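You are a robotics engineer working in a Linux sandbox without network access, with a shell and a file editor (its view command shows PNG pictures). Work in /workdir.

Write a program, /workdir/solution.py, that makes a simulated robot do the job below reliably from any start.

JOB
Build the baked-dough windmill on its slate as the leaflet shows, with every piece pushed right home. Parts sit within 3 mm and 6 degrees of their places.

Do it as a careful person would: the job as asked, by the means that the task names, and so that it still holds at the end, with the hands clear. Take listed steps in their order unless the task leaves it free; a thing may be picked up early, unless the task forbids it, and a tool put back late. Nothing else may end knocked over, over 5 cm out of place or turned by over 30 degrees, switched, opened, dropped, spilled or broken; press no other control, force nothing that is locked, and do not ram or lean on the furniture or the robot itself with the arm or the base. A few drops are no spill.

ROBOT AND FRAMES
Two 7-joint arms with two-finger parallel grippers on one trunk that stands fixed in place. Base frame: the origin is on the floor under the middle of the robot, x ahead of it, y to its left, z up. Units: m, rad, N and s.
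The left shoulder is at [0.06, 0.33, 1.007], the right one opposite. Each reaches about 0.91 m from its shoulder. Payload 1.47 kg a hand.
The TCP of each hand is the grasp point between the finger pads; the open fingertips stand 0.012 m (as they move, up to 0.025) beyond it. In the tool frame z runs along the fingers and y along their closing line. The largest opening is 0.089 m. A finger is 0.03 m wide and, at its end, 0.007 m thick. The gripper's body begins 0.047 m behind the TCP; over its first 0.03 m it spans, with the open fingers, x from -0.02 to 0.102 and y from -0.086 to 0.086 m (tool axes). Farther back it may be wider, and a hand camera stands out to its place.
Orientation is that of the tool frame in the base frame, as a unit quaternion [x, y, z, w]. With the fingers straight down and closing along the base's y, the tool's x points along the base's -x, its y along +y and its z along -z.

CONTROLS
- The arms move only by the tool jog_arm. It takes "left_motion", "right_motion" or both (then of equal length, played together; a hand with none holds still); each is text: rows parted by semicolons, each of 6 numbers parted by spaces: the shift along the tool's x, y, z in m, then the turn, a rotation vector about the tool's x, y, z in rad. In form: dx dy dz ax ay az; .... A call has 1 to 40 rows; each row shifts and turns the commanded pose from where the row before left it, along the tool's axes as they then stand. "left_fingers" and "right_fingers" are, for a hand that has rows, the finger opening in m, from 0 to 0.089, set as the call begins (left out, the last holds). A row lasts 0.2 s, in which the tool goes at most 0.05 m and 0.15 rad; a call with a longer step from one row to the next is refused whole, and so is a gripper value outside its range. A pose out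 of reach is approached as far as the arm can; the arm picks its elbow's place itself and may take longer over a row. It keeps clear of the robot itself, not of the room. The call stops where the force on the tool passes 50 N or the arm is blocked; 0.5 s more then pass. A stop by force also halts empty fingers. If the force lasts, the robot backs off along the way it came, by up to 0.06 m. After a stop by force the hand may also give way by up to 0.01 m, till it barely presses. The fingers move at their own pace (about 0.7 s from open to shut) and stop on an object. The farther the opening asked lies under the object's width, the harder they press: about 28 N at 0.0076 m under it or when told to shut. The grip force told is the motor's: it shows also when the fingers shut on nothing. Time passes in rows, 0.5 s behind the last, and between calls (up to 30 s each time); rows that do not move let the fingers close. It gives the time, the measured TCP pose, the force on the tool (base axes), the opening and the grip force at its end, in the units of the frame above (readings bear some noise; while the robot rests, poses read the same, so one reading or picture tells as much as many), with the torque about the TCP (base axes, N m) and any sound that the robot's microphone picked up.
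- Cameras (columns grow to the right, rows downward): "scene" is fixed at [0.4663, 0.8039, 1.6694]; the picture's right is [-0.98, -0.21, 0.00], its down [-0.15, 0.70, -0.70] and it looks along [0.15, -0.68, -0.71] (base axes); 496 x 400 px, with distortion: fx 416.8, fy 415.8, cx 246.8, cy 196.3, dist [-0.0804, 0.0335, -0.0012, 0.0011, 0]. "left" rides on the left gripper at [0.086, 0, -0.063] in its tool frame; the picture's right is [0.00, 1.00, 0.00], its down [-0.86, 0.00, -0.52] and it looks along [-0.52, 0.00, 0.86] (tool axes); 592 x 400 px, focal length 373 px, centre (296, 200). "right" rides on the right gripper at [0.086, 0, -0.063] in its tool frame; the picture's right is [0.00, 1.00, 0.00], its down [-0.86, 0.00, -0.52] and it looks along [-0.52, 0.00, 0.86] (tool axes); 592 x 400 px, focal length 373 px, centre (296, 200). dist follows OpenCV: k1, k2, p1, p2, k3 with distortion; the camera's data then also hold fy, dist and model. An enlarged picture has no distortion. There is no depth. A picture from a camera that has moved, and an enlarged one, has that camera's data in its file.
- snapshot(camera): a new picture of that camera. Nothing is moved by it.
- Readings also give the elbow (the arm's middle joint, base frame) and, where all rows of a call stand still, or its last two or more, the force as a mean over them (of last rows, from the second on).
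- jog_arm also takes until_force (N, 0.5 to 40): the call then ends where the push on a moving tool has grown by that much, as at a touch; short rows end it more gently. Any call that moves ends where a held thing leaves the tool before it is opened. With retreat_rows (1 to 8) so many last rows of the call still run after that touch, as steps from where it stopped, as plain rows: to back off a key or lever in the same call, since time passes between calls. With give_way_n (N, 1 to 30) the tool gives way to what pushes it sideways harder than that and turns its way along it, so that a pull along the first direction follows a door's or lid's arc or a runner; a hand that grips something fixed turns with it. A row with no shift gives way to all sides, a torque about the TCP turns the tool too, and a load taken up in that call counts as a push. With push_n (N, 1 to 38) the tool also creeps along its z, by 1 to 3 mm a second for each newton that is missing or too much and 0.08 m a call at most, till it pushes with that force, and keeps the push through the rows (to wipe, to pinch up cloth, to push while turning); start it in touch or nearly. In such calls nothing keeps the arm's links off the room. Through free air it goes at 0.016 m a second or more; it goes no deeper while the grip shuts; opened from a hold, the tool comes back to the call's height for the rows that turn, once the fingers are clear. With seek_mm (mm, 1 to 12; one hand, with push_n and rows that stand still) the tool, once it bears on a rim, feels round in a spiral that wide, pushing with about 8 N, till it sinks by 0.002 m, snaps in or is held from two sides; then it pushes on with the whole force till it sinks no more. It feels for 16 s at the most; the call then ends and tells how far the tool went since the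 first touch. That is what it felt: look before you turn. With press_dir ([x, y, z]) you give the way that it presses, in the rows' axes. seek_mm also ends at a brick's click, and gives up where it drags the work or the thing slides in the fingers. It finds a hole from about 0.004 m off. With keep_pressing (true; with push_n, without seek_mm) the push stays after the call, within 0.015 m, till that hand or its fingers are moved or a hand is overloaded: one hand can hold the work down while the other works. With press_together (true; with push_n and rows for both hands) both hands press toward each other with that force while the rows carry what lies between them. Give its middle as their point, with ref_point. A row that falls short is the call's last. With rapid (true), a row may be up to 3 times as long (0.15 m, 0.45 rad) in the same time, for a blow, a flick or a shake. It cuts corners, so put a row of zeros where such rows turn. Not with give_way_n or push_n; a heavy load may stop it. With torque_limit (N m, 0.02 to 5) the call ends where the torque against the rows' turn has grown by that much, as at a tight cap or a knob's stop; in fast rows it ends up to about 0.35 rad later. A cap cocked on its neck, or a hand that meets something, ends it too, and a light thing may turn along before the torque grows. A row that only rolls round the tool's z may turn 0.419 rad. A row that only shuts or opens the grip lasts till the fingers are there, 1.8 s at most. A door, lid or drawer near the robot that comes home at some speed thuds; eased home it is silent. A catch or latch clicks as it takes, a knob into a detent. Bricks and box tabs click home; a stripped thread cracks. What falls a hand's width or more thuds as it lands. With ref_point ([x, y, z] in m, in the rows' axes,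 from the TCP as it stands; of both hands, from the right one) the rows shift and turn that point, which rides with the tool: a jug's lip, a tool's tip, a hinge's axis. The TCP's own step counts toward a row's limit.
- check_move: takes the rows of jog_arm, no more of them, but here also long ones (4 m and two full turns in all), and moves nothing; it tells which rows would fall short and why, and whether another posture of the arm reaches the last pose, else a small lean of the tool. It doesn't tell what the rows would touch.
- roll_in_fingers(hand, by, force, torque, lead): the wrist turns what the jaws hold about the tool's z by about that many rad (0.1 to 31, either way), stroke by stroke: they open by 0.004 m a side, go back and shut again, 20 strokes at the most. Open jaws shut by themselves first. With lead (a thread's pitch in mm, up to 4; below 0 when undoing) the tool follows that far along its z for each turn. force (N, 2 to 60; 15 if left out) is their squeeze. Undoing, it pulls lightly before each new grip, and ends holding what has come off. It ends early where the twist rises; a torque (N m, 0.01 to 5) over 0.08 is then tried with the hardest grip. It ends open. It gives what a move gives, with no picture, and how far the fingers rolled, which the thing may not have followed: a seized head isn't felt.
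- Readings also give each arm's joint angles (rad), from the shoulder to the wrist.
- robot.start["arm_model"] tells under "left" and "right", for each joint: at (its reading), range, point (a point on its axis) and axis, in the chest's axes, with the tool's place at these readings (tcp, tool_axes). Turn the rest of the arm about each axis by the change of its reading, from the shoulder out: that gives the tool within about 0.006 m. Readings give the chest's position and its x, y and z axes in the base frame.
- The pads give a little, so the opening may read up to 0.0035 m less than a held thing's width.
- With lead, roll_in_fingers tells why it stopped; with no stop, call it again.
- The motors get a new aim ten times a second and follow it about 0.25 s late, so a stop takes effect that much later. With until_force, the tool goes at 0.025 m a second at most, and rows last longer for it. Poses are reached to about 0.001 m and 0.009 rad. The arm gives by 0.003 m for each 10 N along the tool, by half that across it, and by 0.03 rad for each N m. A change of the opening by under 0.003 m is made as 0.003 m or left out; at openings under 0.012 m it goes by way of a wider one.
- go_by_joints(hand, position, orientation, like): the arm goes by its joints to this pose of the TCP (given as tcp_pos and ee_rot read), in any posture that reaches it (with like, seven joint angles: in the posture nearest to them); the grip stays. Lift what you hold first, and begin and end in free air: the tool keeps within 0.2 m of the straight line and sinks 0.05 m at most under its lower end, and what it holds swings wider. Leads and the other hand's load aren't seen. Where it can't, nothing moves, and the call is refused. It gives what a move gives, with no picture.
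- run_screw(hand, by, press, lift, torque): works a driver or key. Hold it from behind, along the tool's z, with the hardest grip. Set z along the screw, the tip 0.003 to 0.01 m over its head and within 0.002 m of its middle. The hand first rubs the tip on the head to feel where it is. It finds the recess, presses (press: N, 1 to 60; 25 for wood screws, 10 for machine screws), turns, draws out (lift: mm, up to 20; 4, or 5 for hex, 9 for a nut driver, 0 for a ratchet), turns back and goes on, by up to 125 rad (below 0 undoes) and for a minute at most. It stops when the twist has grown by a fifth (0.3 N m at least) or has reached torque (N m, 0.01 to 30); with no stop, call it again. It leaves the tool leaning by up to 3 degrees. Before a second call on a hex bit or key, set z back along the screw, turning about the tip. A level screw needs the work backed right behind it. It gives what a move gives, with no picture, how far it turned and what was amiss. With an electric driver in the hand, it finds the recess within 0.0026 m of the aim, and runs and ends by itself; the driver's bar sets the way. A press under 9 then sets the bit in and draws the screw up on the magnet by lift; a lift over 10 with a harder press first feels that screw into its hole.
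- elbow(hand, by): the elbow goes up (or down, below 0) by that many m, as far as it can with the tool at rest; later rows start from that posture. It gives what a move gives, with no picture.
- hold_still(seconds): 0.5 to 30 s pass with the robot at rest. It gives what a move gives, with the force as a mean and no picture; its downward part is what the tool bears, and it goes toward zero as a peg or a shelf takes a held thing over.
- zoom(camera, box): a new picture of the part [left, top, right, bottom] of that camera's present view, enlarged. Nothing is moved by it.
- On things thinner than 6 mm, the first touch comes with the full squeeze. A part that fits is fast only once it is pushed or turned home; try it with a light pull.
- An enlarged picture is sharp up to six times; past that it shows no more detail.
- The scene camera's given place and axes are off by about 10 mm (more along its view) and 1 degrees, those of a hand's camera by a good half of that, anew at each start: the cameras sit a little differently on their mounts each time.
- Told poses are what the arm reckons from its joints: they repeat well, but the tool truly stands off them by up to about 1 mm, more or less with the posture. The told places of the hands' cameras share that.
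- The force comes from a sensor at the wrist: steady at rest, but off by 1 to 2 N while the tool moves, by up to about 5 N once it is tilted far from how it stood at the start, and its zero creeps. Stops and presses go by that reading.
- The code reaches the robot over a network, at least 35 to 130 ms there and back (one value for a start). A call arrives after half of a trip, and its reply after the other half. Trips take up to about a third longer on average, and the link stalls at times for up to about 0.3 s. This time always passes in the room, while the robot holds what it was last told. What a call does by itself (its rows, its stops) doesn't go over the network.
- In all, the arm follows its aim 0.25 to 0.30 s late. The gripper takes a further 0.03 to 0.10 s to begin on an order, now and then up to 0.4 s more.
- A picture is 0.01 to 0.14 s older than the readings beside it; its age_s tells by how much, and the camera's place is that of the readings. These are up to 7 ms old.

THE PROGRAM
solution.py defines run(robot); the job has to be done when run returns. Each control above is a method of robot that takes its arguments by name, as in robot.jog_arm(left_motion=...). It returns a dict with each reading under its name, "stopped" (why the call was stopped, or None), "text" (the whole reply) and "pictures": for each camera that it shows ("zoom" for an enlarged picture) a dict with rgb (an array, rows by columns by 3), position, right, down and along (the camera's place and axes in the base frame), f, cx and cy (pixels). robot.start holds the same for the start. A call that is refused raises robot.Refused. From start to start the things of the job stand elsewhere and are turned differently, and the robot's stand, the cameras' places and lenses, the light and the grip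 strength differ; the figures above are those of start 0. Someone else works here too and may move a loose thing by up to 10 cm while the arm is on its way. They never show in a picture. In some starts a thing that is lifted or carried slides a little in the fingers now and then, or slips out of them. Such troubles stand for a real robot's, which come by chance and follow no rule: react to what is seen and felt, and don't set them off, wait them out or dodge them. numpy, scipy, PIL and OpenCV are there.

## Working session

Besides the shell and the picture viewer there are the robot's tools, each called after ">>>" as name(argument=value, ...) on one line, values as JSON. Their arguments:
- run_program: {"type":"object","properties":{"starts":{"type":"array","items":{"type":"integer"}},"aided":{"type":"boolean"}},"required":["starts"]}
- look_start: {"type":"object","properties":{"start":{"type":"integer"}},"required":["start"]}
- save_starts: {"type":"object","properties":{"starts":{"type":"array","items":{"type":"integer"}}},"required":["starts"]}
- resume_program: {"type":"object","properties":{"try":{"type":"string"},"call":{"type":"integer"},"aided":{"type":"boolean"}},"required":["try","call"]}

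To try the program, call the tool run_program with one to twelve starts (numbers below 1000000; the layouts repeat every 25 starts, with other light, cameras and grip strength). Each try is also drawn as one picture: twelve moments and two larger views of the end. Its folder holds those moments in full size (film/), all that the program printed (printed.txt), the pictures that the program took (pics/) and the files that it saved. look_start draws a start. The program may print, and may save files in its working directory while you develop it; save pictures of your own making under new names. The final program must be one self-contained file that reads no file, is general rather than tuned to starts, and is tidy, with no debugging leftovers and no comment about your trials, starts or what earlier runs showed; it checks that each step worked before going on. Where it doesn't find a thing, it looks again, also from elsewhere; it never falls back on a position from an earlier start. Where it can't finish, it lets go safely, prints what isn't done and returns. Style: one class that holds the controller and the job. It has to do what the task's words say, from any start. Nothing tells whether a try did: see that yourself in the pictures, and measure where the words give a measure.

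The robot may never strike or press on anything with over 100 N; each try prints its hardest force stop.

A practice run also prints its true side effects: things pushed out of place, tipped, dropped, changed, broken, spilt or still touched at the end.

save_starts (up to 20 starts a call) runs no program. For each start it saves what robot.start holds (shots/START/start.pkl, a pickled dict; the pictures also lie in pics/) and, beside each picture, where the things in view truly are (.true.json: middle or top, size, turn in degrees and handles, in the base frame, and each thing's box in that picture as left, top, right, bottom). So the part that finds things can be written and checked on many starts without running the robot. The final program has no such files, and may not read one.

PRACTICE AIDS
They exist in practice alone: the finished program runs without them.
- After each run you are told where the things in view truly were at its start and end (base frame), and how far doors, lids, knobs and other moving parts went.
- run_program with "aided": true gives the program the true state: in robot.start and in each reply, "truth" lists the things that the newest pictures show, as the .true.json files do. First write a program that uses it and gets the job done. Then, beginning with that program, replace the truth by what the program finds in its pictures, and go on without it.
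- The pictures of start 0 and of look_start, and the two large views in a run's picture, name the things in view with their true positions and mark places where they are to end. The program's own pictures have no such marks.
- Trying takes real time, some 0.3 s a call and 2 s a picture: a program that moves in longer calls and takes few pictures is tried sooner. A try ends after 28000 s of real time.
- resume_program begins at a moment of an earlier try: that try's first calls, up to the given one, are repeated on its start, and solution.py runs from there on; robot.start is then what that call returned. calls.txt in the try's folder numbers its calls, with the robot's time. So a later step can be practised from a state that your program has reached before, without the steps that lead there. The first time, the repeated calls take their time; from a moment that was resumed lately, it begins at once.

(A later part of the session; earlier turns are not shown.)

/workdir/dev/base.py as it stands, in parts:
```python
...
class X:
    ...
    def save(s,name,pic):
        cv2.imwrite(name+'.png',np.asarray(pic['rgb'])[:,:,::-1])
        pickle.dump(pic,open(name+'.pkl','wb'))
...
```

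>>> run_program(starts=[283,289,278,296,292,276,279,285,291,299])

```text
start 283: the program ran to its end; ended at 1789 s after 770 calls; force stops 0; side effects: none; picture: runs/034_start283/film.png
truly, at the start (base frame, m): windmill base middle [0.56, 0.07, 0.763], turned -90.0 degrees; door wall middle [0.372, 0.415, 0.787], turned -90.0 degrees; two-window wall middle [0.424, 0.415, 0.787], turned -90.0 degrees; one-window wall middle [0.476, 0.415, 0.787], turned -90.0 degrees; picket fence middle [0.424, 0.305, 0.778], turned -90.0 degrees; little flour sack middle [0.336, 0.226, 0.773], turned -4.0 degrees; one-window wall middle [0.528, 0.415, 0.787], turned -90.0 degrees; picket fence middle [0.476, 0.305, 0.778], turned -90.0 degrees; little flour sack middle [0.343, 0.129, 0.773], turned 82.0 degrees; doorstep middle [0.37, 0.305, 0.768], turned -90.0 degrees; wheat sheaf middle [0.403, 0.17, 0.788], turned 97.0 degrees; gallery deck middle [0.5, -0.15, 0.765], turned -90.0 degrees; large tower storey middle [0.521, -0.296, 0.772], turned 9.0 degrees; medium tower storey middle [0.37, -0.287, 0.772], turned -135.0 degrees; small tower storey middle [0.375, -0.202, 0.772], turned -90.0 degrees; dark windmill roof middle [0.36, -0.086, 0.776], turned -86.0 degrees
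truly, at the end (base frame, m): windmill base middle [0.56, 0.07, 0.763], turned -90.0 degrees; door wall middle [0.549, 0.071, 0.795], turned 90.0 degrees; two-window wall middle [0.622, 0.071, 0.795], turned 90.0 degrees; one-window wall middle [0.585, 0.034, 0.795], turned 180.0 degrees; picket fence middle [0.49, -0.001, 0.786], turned -90.0 degrees; little flour sack middle [0.559, -0.021, 0.785], turned -138.0 degrees; picket fence middle [0.49, 0.142, 0.786], turned -90.0 degrees; little flour sack middle [0.619, -0.019, 0.785], turned 80.0 degrees; doorstep middle [0.533, 0.07, 0.776], turned -90.0 degrees; wheat sheaf middle [0.59, 0.16, 0.8], turned 73.0 degrees; gallery deck middle [0.586, 0.07, 0.831], turned 0.0 degrees; large tower storey middle [0.585, 0.07, 0.854], turned 0.0 degrees; medium tower storey middle [0.585, 0.07, 0.884], turned 90.0 degrees; small tower storey middle [0.585, 0.07, 0.914], turned 0.0 degrees; dark windmill roof middle [0.611, 0.07, 0.948], turned -90.0 degrees; finial middle [0.585, 0.07, 0.976], turned -126.0 degrees
Trying again: the gallery deck could not be reached by the fingers.
Trying again: the gallery deck could not be reached by the fingers.

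start 289: the program ran to its end; ended at 1695 s after 766 calls; force stops 0; side effects: none; picture: runs/034_start289/film.png
truly, at the start (base frame, m): windmill base middle [0.76, 0.02, 0.763], turned -90.0 degrees; door wall middle [0.572, 0.365, 0.787], turned -90.0 degrees; two-window wall middle [0.624, 0.365, 0.787], turned -90.0 degrees; one-window wall middle [0.676, 0.365, 0.787], turned -90.0 degrees; picket fence middle [0.624, 0.255, 0.778], turned -90.0 degrees; little flour sack middle [0.575, 0.148, 0.773], turned -90.0 degrees; one-window wall middle [0.728, 0.365, 0.787], turned -90.0 degrees; picket fence middle [0.676, 0.255, 0.778], turned -90.0 degrees; little flour sack middle [0.552, 0.083, 0.773], turned 111.0 degrees; doorstep middle [0.501, 0.133, 0.75], turned 91.0 degrees; wheat sheaf middle [0.695, 0.185, 0.788], turned -174.0 degrees; gallery deck middle [0.7, -0.2, 0.765], turned -90.0 degrees; large tower storey middle [0.72, -0.335, 0.772], turned -90.0 degrees; medium tower storey middle [0.576, -0.345, 0.772], turned -132.0 degrees; small tower storey middle [0.575, -0.252, 0.772], turned -90.0 degrees; dark windmill roof middle [0.575, -0.139, 0.776], turned 0.0 degrees
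truly, at the end (base frame, m): windmill base middle [0.76, 0.02, 0.763], turned -90.0 degrees; door wall middle [0.749, 0.02, 0.795], turned -90.0 degrees; two-window wall middle [0.821, 0.02, 0.795], turned 90.0 degrees; one-window wall middle [0.785, -0.016, 0.795], turned 0.0 degrees; picket fence middle [0.691, -0.052, 0.786], turned 90.0 degrees; little flour sack middle [0.759, -0.07, 0.785], turned -81.0 degrees; picket fence middle [0.69, 0.092, 0.786], turned -90.0 degrees; little flour sack middle [0.818, -0.071, 0.785], turned -152.0 degrees; doorstep middle [0.733, 0.02, 0.776], turned -90.0 degrees; wheat sheaf middle [0.79, 0.109, 0.8], turned 180.0 degrees; gallery deck middle [0.785, 0.019, 0.831], turned 180.0 degrees; large tower storey middle [0.785, 0.02, 0.854], turned 179.0 degrees; medium tower storey middle [0.785, 0.02, 0.884], turned 180.0 degrees; small tower storey middle [0.785, 0.02, 0.914], turned 180.0 degrees; dark windmill roof middle [0.811, 0.02, 0.948], turned -90.0 degrees; finial middle [0.785, 0.02, 0.976], turned 169.0 degrees

start 278: the program ran to its end; ended at 1741 s after 762 calls; force stops 0; side effects: none; picture: runs/034_start278/film.png
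truly, at the start (base frame, m): windmill base middle [0.76, 0.02, 0.763], turned -90.0 degrees; door wall middle [0.572, 0.365, 0.787], turned -90.0 degrees; two-window wall middle [0.624, 0.365, 0.787], turned -90.0 degrees; one-window wall middle [0.676, 0.365, 0.787], turned -90.0 degrees; picket fence middle [0.624, 0.255, 0.778], turned -90.0 degrees; little flour sack middle [0.555, 0.172, 0.773], turned -116.0 degrees; one-window wall middle [0.728, 0.365, 0.787], turned -90.0 degrees; picket fence middle [0.676, 0.255, 0.778], turned -90.0 degrees; little flour sack middle [0.631, 0.069, 0.773], turned -18.0 degrees; doorstep middle [0.57, 0.255, 0.768], turned -90.0 degrees; wheat sheaf middle [0.728, 0.228, 0.792], turned -90.0 degrees; gallery deck middle [0.7, -0.2, 0.765], turned -90.0 degrees; large tower storey middle [0.72, -0.335, 0.772], turned -90.0 degrees; medium tower storey middle [0.59, -0.338, 0.772], turned -16.0 degrees; small tower storey middle [0.575, -0.252, 0.772], turned -90.0 degrees; dark windmill roof middle [0.575, -0.139, 0.776], turned 0.0 degrees
truly, at the end (base frame, m): windmill base middle [0.76, 0.02, 0.763], turned -90.0 degrees; door wall middle [0.749, 0.02, 0.795], turned -90.0 degrees; two-window wall middle [0.821, 0.02, 0.795], turned 90.0 degrees; one-window wall middle [0.785, -0.016, 0.795], turned 0.0 degrees; picket fence middle [0.691, -0.052, 0.786], turned 90.0 degrees; little flour sack middle [0.758, -0.069, 0.785], turned -113.0 degrees; picket fence middle [0.69, 0.092, 0.786], turned -90.0 degrees; little flour sack middle [0.817, -0.069, 0.785], turned 68.0 degrees; doorstep middle [0.733, 0.02, 0.776], turned -90.0 degrees; wheat sheaf middle [0.79, 0.11, 0.8], turned -150.0 degrees; gallery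 deck middle [0.785, 0.02, 0.831], turned -180.0 degrees; large tower storey middle [0.784, 0.02, 0.854], turned 0.0 degrees; medium tower storey middle [0.785, 0.02, 0.884], turned -90.0 degrees; small tower storey middle [0.785, 0.02, 0.914], turned -180.0 degrees; dark windmill roof middle [0.812, 0.02, 0.948], turned -90.0 degrees; finial middle [0.785, 0.02, 0.976], turned -46.0 degrees
Trying again: the wheat sheaf does not sit right.

start 296: the program ran to its end; ended at 2156 s after 887 calls; force stops 0; side effects: none; picture: runs/034_start296/film.png
truly, at the start (base frame, m): windmill base middle [0.56, -0.08, 0.763], turned -90.0 degrees; door wall middle [0.372, 0.265, 0.787], turned -90.0 degrees; two-window wall middle [0.424, 0.265, 0.787], turned -90.0 degrees; one-window wall middle [0.476, 0.265, 0.787], turned -90.0 degrees; picket fence middle [0.424, 0.155, 0.778], turned -90.0 degrees; little flour sack middle [0.363, 0.009, 0.773], turned -139.0 degrees; one-window wall middle [0.528, 0.265, 0.787], turned -90.0 degrees; picket fence middle [0.476, 0.155, 0.778], turned -90.0 degrees; little flour sack middle [0.347, -0.105, 0.773], turned -97.0 degrees; doorstep middle [0.32, 0.222, 0.758], turned 154.0 degrees; wheat sheaf middle [0.338, 0.106, 0.788], turned 120.0 degrees; gallery deck middle [0.5, -0.3, 0.765], turned -90.0 degrees; large tower storey middle [0.496, -0.462, 0.772], turned -112.0 degrees; medium tower storey middle [0.405, -0.445, 0.772], turned -90.0 degrees; small tower storey middle [0.375, -0.352, 0.772], turned -90.0 degrees; dark windmill roof middle [0.375, -0.239, 0.776], turned 0.0 degrees
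truly, at the end (base frame, m): windmill base middle [0.56, -0.08, 0.763], turned -90.0 degrees; door wall middle [0.549, -0.08, 0.795], turned 90.0 degrees; two-window wall middle [0.621, -0.08, 0.795], turned 90.0 degrees; one-window wall middle [0.586, -0.116, 0.795], turned 0.0 degrees; picket fence middle [0.49, -0.152, 0.786], turned -90.0 degrees; little flour sack middle [0.558, -0.17, 0.785], turned 111.0 degrees; one-window wall middle [0.585, -0.044, 0.795], turned 0.0 degrees; picket fence middle [0.49, -0.008, 0.786], turned -90.0 degrees; little flour sack middle [0.618, -0.17, 0.785], turned -82.0 degrees; doorstep middle [0.533, -0.081, 0.776], turned -90.0 degrees; wheat sheaf middle [0.591, 0.009, 0.8], turned 65.0 degrees; gallery deck middle [0.586, -0.079, 0.831], turned -90.0 degrees; large tower storey middle [0.586, -0.079, 0.854], turned -90.0 degrees; medium tower storey middle [0.586, -0.079, 0.884], turned 0.0 degrees; small tower storey middle [0.585, -0.079, 0.914], turned 0.0 degrees; dark windmill roof middle [0.611, -0.079, 0.948], turned -90.0 degrees
Trying again: the flour sack slipped out.
Trying again: the flour sack slipped out.
Trying again: the wheat sheaf slipped out.
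Trying again: the roof slipped out.
Trying again: the axle is not between the fingers.

start 292: the program ran to its end; ended at 1863 s after 803 calls; force stops 0; side effects: none; picture: runs/034_start292/film.png
truly, at the start (base frame, m): windmill base middle [0.722, -0.077, 0.763], turned 88.0 degrees; door wall middle [0.522, 0.265, 0.787], turned -90.0 degrees; two-window wall middle [0.574, 0.265, 0.787], turned -90.0 degrees; one-window wall middle [0.626, 0.265, 0.787], turned -90.0 degrees; picket fence middle [0.574, 0.155, 0.778], turned -90.0 degrees; little flour sack middle [0.521, -0.019, 0.773], turned -121.0 degrees; one-window wall middle [0.678, 0.265, 0.787], turned -90.0 degrees; picket fence middle [0.626, 0.155, 0.778], turned -90.0 degrees; little flour sack middle [0.58, 0.062, 0.773], turned 34.0 degrees; doorstep middle [0.452, 0.254, 0.75], turned 89.0 degrees; wheat sheaf middle [0.678, 0.128, 0.792], turned -90.0 degrees; gallery deck middle [0.65, -0.3, 0.765], turned -90.0 degrees; large tower storey middle [0.67, -0.435, 0.772], turned -90.0 degrees; medium tower storey middle [0.5, -0.454, 0.772], turned -147.0 degrees; small tower storey middle [0.525, -0.352, 0.772], turned -90.0 degrees; dark windmill roof middle [0.525, -0.239, 0.776], turned 0.0 degrees
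truly, at the end (base frame, m): windmill base middle [0.676, -0.074, 0.763], turned -86.0 degrees; door wall middle [0.665, -0.075, 0.795], turned 94.0 degrees; two-window wall middle [0.737, -0.07, 0.795], turned -86.0 degrees; one-window wall middle [0.703, -0.109, 0.795], turned 3.0 degrees; picket fence middle [0.61, -0.15, 0.786], turned -87.0 degrees; little flour sack middle [0.74, -0.159, 0.785], turned 97.0 degrees; one-window wall middle [0.699, -0.037, 0.795], turned -177.0 degrees; picket fence middle [0.602, -0.007, 0.786], turned -87.0 degrees; little flour sack middle [0.68, -0.164, 0.785], turned -118.0 degrees; doorstep middle [0.649, -0.075, 0.776], turned -86.0 degrees; wheat sheaf middle [0.7, 0.018, 0.8], turned -102.0 degrees; gallery deck middle [0.702, -0.072, 0.831], turned -176.0 degrees; large tower storey middle [0.702, -0.072, 0.854], turned -86.0 degrees; medium tower storey middle [0.701, -0.072, 0.884], turned -176.0 degrees; small tower storey middle [0.701, -0.072, 0.914], turned 4.0 degrees; dark windmill roof middle [0.728, -0.07, 0.948], turned -86.0 degrees

start 276: the program ran to its end; ended at 1758 s after 766 calls; force stops 0; side effects: none; picture: runs/034_start276/film.png
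truly, at the start (base frame, m): windmill base middle [0.61, 0.02, 0.763], turned -90.0 degrees; door wall middle [0.422, 0.365, 0.787], turned -90.0 degrees; two-window wall middle [0.474, 0.365, 0.787], turned -90.0 degrees; one-window wall middle [0.526, 0.365, 0.787], turned -90.0 degrees; picket fence middle [0.474, 0.255, 0.778], turned -90.0 degrees; little flour sack middle [0.479, 0.139, 0.773], turned -146.0 degrees; one-window wall middle [0.578, 0.365, 0.787], turned -90.0 degrees; picket fence middle [0.526, 0.255, 0.778], turned -90.0 degrees; little flour sack middle [0.455, 0.069, 0.773], turned 118.0 degrees; doorstep middle [0.39, 0.434, 0.763], turned -173.0 degrees; wheat sheaf middle [0.578, 0.228, 0.792], turned -90.0 degrees; gallery deck middle [0.55, -0.2, 0.765], turned -90.0 degrees; large tower storey middle [0.542, -0.336, 0.772], turned 89.0 degrees; medium tower storey middle [0.425, -0.345, 0.772], turned -120.0 degrees; small tower storey middle [0.425, -0.252, 0.772], turned -90.0 degrees; dark windmill roof middle [0.443, -0.155, 0.776], turned -177.0 degrees
truly, at the end (base frame, m): windmill base middle [0.61, 0.02, 0.763], turned -90.0 degrees; door wall middle [0.599, 0.02, 0.795], turned 90.0 degrees; two-window wall middle [0.672, 0.02, 0.795], turned 90.0 degrees; one-window wall middle [0.636, -0.016, 0.795], turned 180.0 degrees; picket fence middle [0.541, -0.052, 0.786], turned -90.0 degrees; little flour sack middle [0.609, -0.069, 0.785], turned -138.0 degrees; picket fence middle [0.541, 0.092, 0.786], turned -90.0 degrees; little flour sack middle [0.668, -0.07, 0.785], turned 133.0 degrees; doorstep middle [0.583, 0.02, 0.776], turned -90.0 degrees; wheat sheaf middle [0.641, 0.11, 0.8], turned -94.0 degrees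; gallery deck middle [0.636, 0.02, 0.831], turned -90.0 degrees; large tower storey middle [0.635, 0.02, 0.854], turned 90.0 degrees; medium tower storey middle [0.636, 0.02, 0.884], turned 180.0 degrees; small tower storey middle [0.636, 0.019, 0.914], turned -180.0 degrees; dark windmill roof middle [0.663, 0.019, 0.948], turned -90.0 degrees; finial middle [0.637, 0.019, 0.976], turned 136.0 degrees
Trying again: there is no way for the left hand.
Trying again: there is no way for the left hand.
Trying again: there is no way for the left hand.
Trying again: there is no way for the left hand.
Trying again: there is no way for the left hand.
Trying again: there is no way for the left hand.
Trying again: there is no way for the left hand.
Trying again: there is no way for the left hand.

start 279: the program ran to its end; ended at 1813 s after 786 calls; force stops 0; side effects: none; picture: runs/034_start279/film.png
truly, at the start (base frame, m): windmill base middle [0.76, 0.07, 0.763], turned -90.0 degrees; door wall middle [0.572, 0.415, 0.787], turned -90.0 degrees; two-window wall middle [0.624, 0.415, 0.787], turned -90.0 degrees; one-window wall middle [0.676, 0.415, 0.787], turned -90.0 degrees; picket fence middle [0.624, 0.305, 0.778], turned -90.0 degrees; little flour sack middle [0.575, 0.198, 0.773], turned -90.0 degrees; one-window wall middle [0.728, 0.415, 0.787], turned -90.0 degrees; picket fence middle [0.676, 0.305, 0.778], turned -90.0 degrees; little flour sack middle [0.606, 0.147, 0.773], turned -25.0 degrees; doorstep middle [0.507, 0.273, 0.749], turned -79.0 degrees; wheat sheaf middle [0.728, 0.278, 0.792], turned -90.0 degrees; gallery deck middle [0.7, -0.15, 0.765], turned -90.0 degrees; large tower storey middle [0.736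, -0.286, 0.772], turned 73.0 degrees; medium tower storey middle [0.538, -0.275, 0.772], turned 178.0 degrees; small tower storey middle [0.575, -0.202, 0.772], turned -90.0 degrees; dark windmill roof middle [0.575, -0.089, 0.776], turned 0.0 degrees
truly, at the end (base frame, m): windmill base middle [0.76, 0.07, 0.763], turned -90.0 degrees; door wall middle [0.749, 0.07, 0.795], turned -90.0 degrees; two-window wall middle [0.821, 0.07, 0.795], turned 90.0 degrees; one-window wall middle [0.785, 0.033, 0.795], turned 0.0 degrees; picket fence middle [0.69, -0.003, 0.786], turned -90.0 degrees; little flour sack middle [0.759, -0.02, 0.785], turned -108.0 degrees; one-window wall middle [0.785, 0.106, 0.795], turned 180.0 degrees; picket fence middle [0.69, 0.142, 0.786], turned -90.0 degrees; little flour sack middle [0.819, -0.02, 0.785], turned -100.0 degrees; doorstep middle [0.733, 0.07, 0.776], turned -90.0 degrees; wheat sheaf middle [0.79, 0.16, 0.8], turned -99.0 degrees; gallery deck middle [0.785, 0.07, 0.831], turned -90.0 degrees; large tower storey middle [0.784, 0.07, 0.854], turned 0.0 degrees; medium tower storey middle [0.784, 0.071, 0.884], turned 90.0 degrees; small tower storey middle [0.785, 0.07, 0.914], turned -90.0 degrees; dark windmill roof middle [0.811, 0.069, 0.948], turned -90.0 degrees
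Trying again: the doorstep slipped out.
Trying again: the roof slipped out.
Trying again: the roof does not show where it was.

start 285: the program ran to its end; ended at 1776 s after 778 calls; force stops 0; side effects: none; picture: runs/034_start285/film.png
truly, at the start (base frame, m): windmill base middle [0.71, 0.07, 0.763], turned -90.0 degrees; door wall middle [0.522, 0.415, 0.787], turned -90.0 degrees; two-window wall middle [0.574, 0.415, 0.787], turned -90.0 degrees; one-window wall middle [0.626, 0.415, 0.787], turned -90.0 degrees; picket fence middle [0.574, 0.305, 0.778], turned -90.0 degrees; little flour sack middle [0.568, 0.172, 0.773], turned -43.0 degrees; one-window wall middle [0.678, 0.415, 0.787], turned -90.0 degrees; picket fence middle [0.626, 0.305, 0.778], turned -90.0 degrees; little flour sack middle [0.508, 0.15, 0.773], turned 167.0 degrees; doorstep middle [0.465, 0.27, 0.75], turned -89.0 degrees; wheat sheaf middle [0.678, 0.278, 0.792], turned -90.0 degrees; gallery deck middle [0.65, -0.15, 0.765], turned -90.0 degrees; large tower storey middle [0.601, -0.308, 0.772], turned -96.0 degrees; medium tower storey middle [0.497, -0.309, 0.772], turned 60.0 degrees; small tower storey middle [0.525, -0.202, 0.772], turned -90.0 degrees; dark windmill roof middle [0.525, -0.089, 0.776], turned 0.0 degrees
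truly, at the end (base frame, m): windmill base middle [0.71, 0.07, 0.763], turned -90.0 degrees; door wall middle [0.699, 0.07, 0.795], turned -90.0 degrees; two-window wall middle [0.772, 0.07, 0.795], turned -90.0 degrees; one-window wall middle [0.736, 0.034, 0.795], turned -180.0 degrees; picket fence middle [0.641, -0.003, 0.786], turned -90.0 degrees; little flour sack middle [0.768, -0.02, 0.785], turned 42.0 degrees; one-window wall middle [0.736, 0.106, 0.795], turned -180.0 degrees; picket fence middle [0.641, 0.142, 0.786], turned -90.0 degrees; little flour sack middle [0.709, -0.02, 0.785], turned 49.0 degrees; doorstep middle [0.683, 0.069, 0.776], turned -90.0 degrees; wheat sheaf middle [0.74, 0.16, 0.8], turned -106.0 degrees; gallery deck middle [0.736, 0.07, 0.831], turned -90.0 degrees; large tower storey middle [0.735, 0.071, 0.854], turned 0.0 degrees; medium tower storey middle [0.735, 0.071, 0.884], turned -90.0 degrees; small tower storey middle [0.736, 0.07, 0.914], turned 0.0 degrees; dark windmill roof middle [0.763, 0.07, 0.948], turned -90.0 degrees
Trying again: the flour sack does not show where it was.
Trying again: the light sail slipped out.

start 291: the program ran to its end; ended at 1656 s after 744 calls; force stops 0; side effects: none; picture: runs/034_start291/film.png
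truly, at the start (base frame, m): windmill base middle [0.66, -0.03, 0.763], turned -90.0 degrees; door wall middle [0.472, 0.315, 0.787], turned -90.0 degrees; two-window wall middle [0.524, 0.315, 0.787], turned -90.0 degrees; one-window wall middle [0.576, 0.315, 0.787], turned -90.0 degrees; picket fence middle [0.524, 0.205, 0.778], turned -90.0 degrees; little flour sack middle [0.521, 0.036, 0.773], turned -58.0 degrees; one-window wall middle [0.628, 0.315, 0.787], turned -90.0 degrees; picket fence middle [0.576, 0.205, 0.778], turned -90.0 degrees; little flour sack middle [0.436, -0.042, 0.773], turned -72.0 degrees; doorstep middle [0.418, 0.261, 0.75], turned -88.0 degrees; wheat sheaf middle [0.628, 0.178, 0.792], turned -90.0 degrees; gallery deck middle [0.6, -0.25, 0.765], turned -90.0 degrees; large tower storey middle [0.566, -0.392, 0.772], turned -66.0 degrees; medium tower storey middle [0.44, -0.409, 0.772], turned -79.0 degrees; small tower storey middle [0.475, -0.302, 0.772], turned -90.0 degrees; dark windmill roof middle [0.475, -0.189, 0.776], turned 0.0 degrees
truly, at the end (base frame, m): windmill base middle [0.66, -0.03, 0.763], turned -90.0 degrees; door wall middle [0.649, -0.03, 0.795], turned 90.0 degrees; two-window wall middle [0.722, -0.029, 0.795], turned 90.0 degrees; one-window wall middle [0.686, -0.066, 0.795], turned -180.0 degrees; picket fence middle [0.59, -0.102, 0.786], turned -90.0 degrees; little flour sack middle [0.719, -0.12, 0.785], turned -42.0 degrees; picket fence middle [0.59, 0.042, 0.786], turned -90.0 degrees; little flour sack middle [0.659, -0.12, 0.785], turned -62.0 degrees; doorstep middle [0.633, -0.03, 0.776], turned -90.0 degrees; wheat sheaf middle [0.691, 0.06, 0.8], turned -148.0 degrees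; gallery deck middle [0.686, -0.03, 0.831], turned 180.0 degrees; large tower storey middle [0.686, -0.03, 0.854], turned -180.0 degrees; medium tower storey middle [0.685, -0.03, 0.884], turned -180.0 degrees; small tower storey middle [0.685, -0.03, 0.914], turned 0.0 degrees; dark windmill roof middle [0.712, -0.03, 0.948], turned -91.0 degrees; finial middle [0.686, -0.03, 0.976], turned 146.0 degrees

start 299: the program ran to its end; ended at 1673 s after 730 calls; force stops 0; side effects: none; picture: runs/034_start299/film.png
truly, at the start (base frame, m): windmill base middle [0.71, -0.03, 0.763], turned -90.0 degrees; door wall middle [0.522, 0.315, 0.787], turned -90.0 degrees; two-window wall middle [0.574, 0.315, 0.787], turned -90.0 degrees; one-window wall middle [0.626, 0.315, 0.787], turned -90.0 degrees; picket fence middle [0.574, 0.205, 0.778], turned -90.0 degrees; little flour sack middle [0.56, 0.066, 0.773], turned 34.0 degrees; one-window wall middle [0.678, 0.315, 0.787], turned -90.0 degrees; picket fence middle [0.626, 0.205, 0.778], turned -90.0 degrees; little flour sack middle [0.495, 0.036, 0.773], turned -158.0 degrees; doorstep middle [0.452, 0.117, 0.749], turned -71.0 degrees; wheat sheaf middle [0.678, 0.178, 0.792], turned -90.0 degrees; gallery deck middle [0.65, -0.25, 0.765], turned -90.0 degrees; large tower storey middle [0.67, -0.385, 0.772], turned -90.0 degrees; medium tower storey middle [0.555, -0.395, 0.772], turned -90.0 degrees; small tower storey middle [0.494, -0.3, 0.772], turned 143.0 degrees; dark windmill roof middle [0.525, -0.189, 0.776], turned 0.0 degrees
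truly, at the end (base frame, m): windmill base middle [0.71, -0.03, 0.763], turned -90.0 degrees; door wall middle [0.699, -0.029, 0.795], turned 91.0 degrees; two-window wall middle [0.772, -0.03, 0.795], turned 90.0 degrees; one-window wall middle [0.736, -0.066, 0.795], turned -180.0 degrees; picket fence middle [0.64, -0.102, 0.786], turned 90.0 degrees; little flour sack middle [0.769, -0.12, 0.785], turned 54.0 degrees; picket fence middle [0.64, 0.042, 0.786], turned -90.0 degrees; little flour sack middle [0.709, -0.119, 0.785], turned -161.0 degrees; doorstep middle [0.683, -0.03, 0.776], turned -90.0 degrees; wheat sheaf middle [0.741, 0.06, 0.8], turned -95.0 degrees; gallery deck middle [0.736, -0.029, 0.831], turned 180.0 degrees; large tower storey middle [0.735, -0.029, 0.854], turned 180.0 degrees; medium tower storey middle [0.735, -0.029, 0.884], turned 180.0 degrees; small tower storey middle [0.735, -0.03, 0.914], turned 90.0 degrees; dark windmill roof middle [0.761, -0.03, 0.948], turned -90.0 degrees; finial middle [0.735, -0.031, 0.976], turned -3.0 degrees
```

```bash
cd /workdir && python - <<'E'
from PIL import Image, ImageDraw
import glob,os
S=[283,289,278,296,292,276,279,285,291,299]
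print(Image.open('runs/034_start283/film.png').size)
for part,ss in enumerate((S[:5],S[5:])):
    sheet=Image.new('RGB',(4*474,5*320))
    for r,s in enumerate(ss):
        fs=sorted(glob.glob(f'runs/034_start{s}/pics/*_zoom.png'),key=lambda f:int(os.path.basename(f).split('_')[0]))
        ns=[int(os.path.basename(f).split('_')[0]) for f in fs]
        # last two = gauge; last verify group = four consecutive numbers
        k=max(i for i in range(len(ns)-3) if ns[i+3]-ns[i]==3)
        for c,f in enumerate([fs[k],fs[k+2],fs[-2],fs[-1]]):
            im=Image.open(f).convert('RGB').resize((474,320)).point(lambda v:int(255*(v/255)**0.75))
            ImageDraw.Draw(im).text((4,4),f'{s} {os.path.basename(f)}',fill=(255,0,0))
            sheet.paste(im,(c*474,r*320))
    sheet.save(f'/tmp/end{part}.png')
E
```

```text
(1280, 1000)
```

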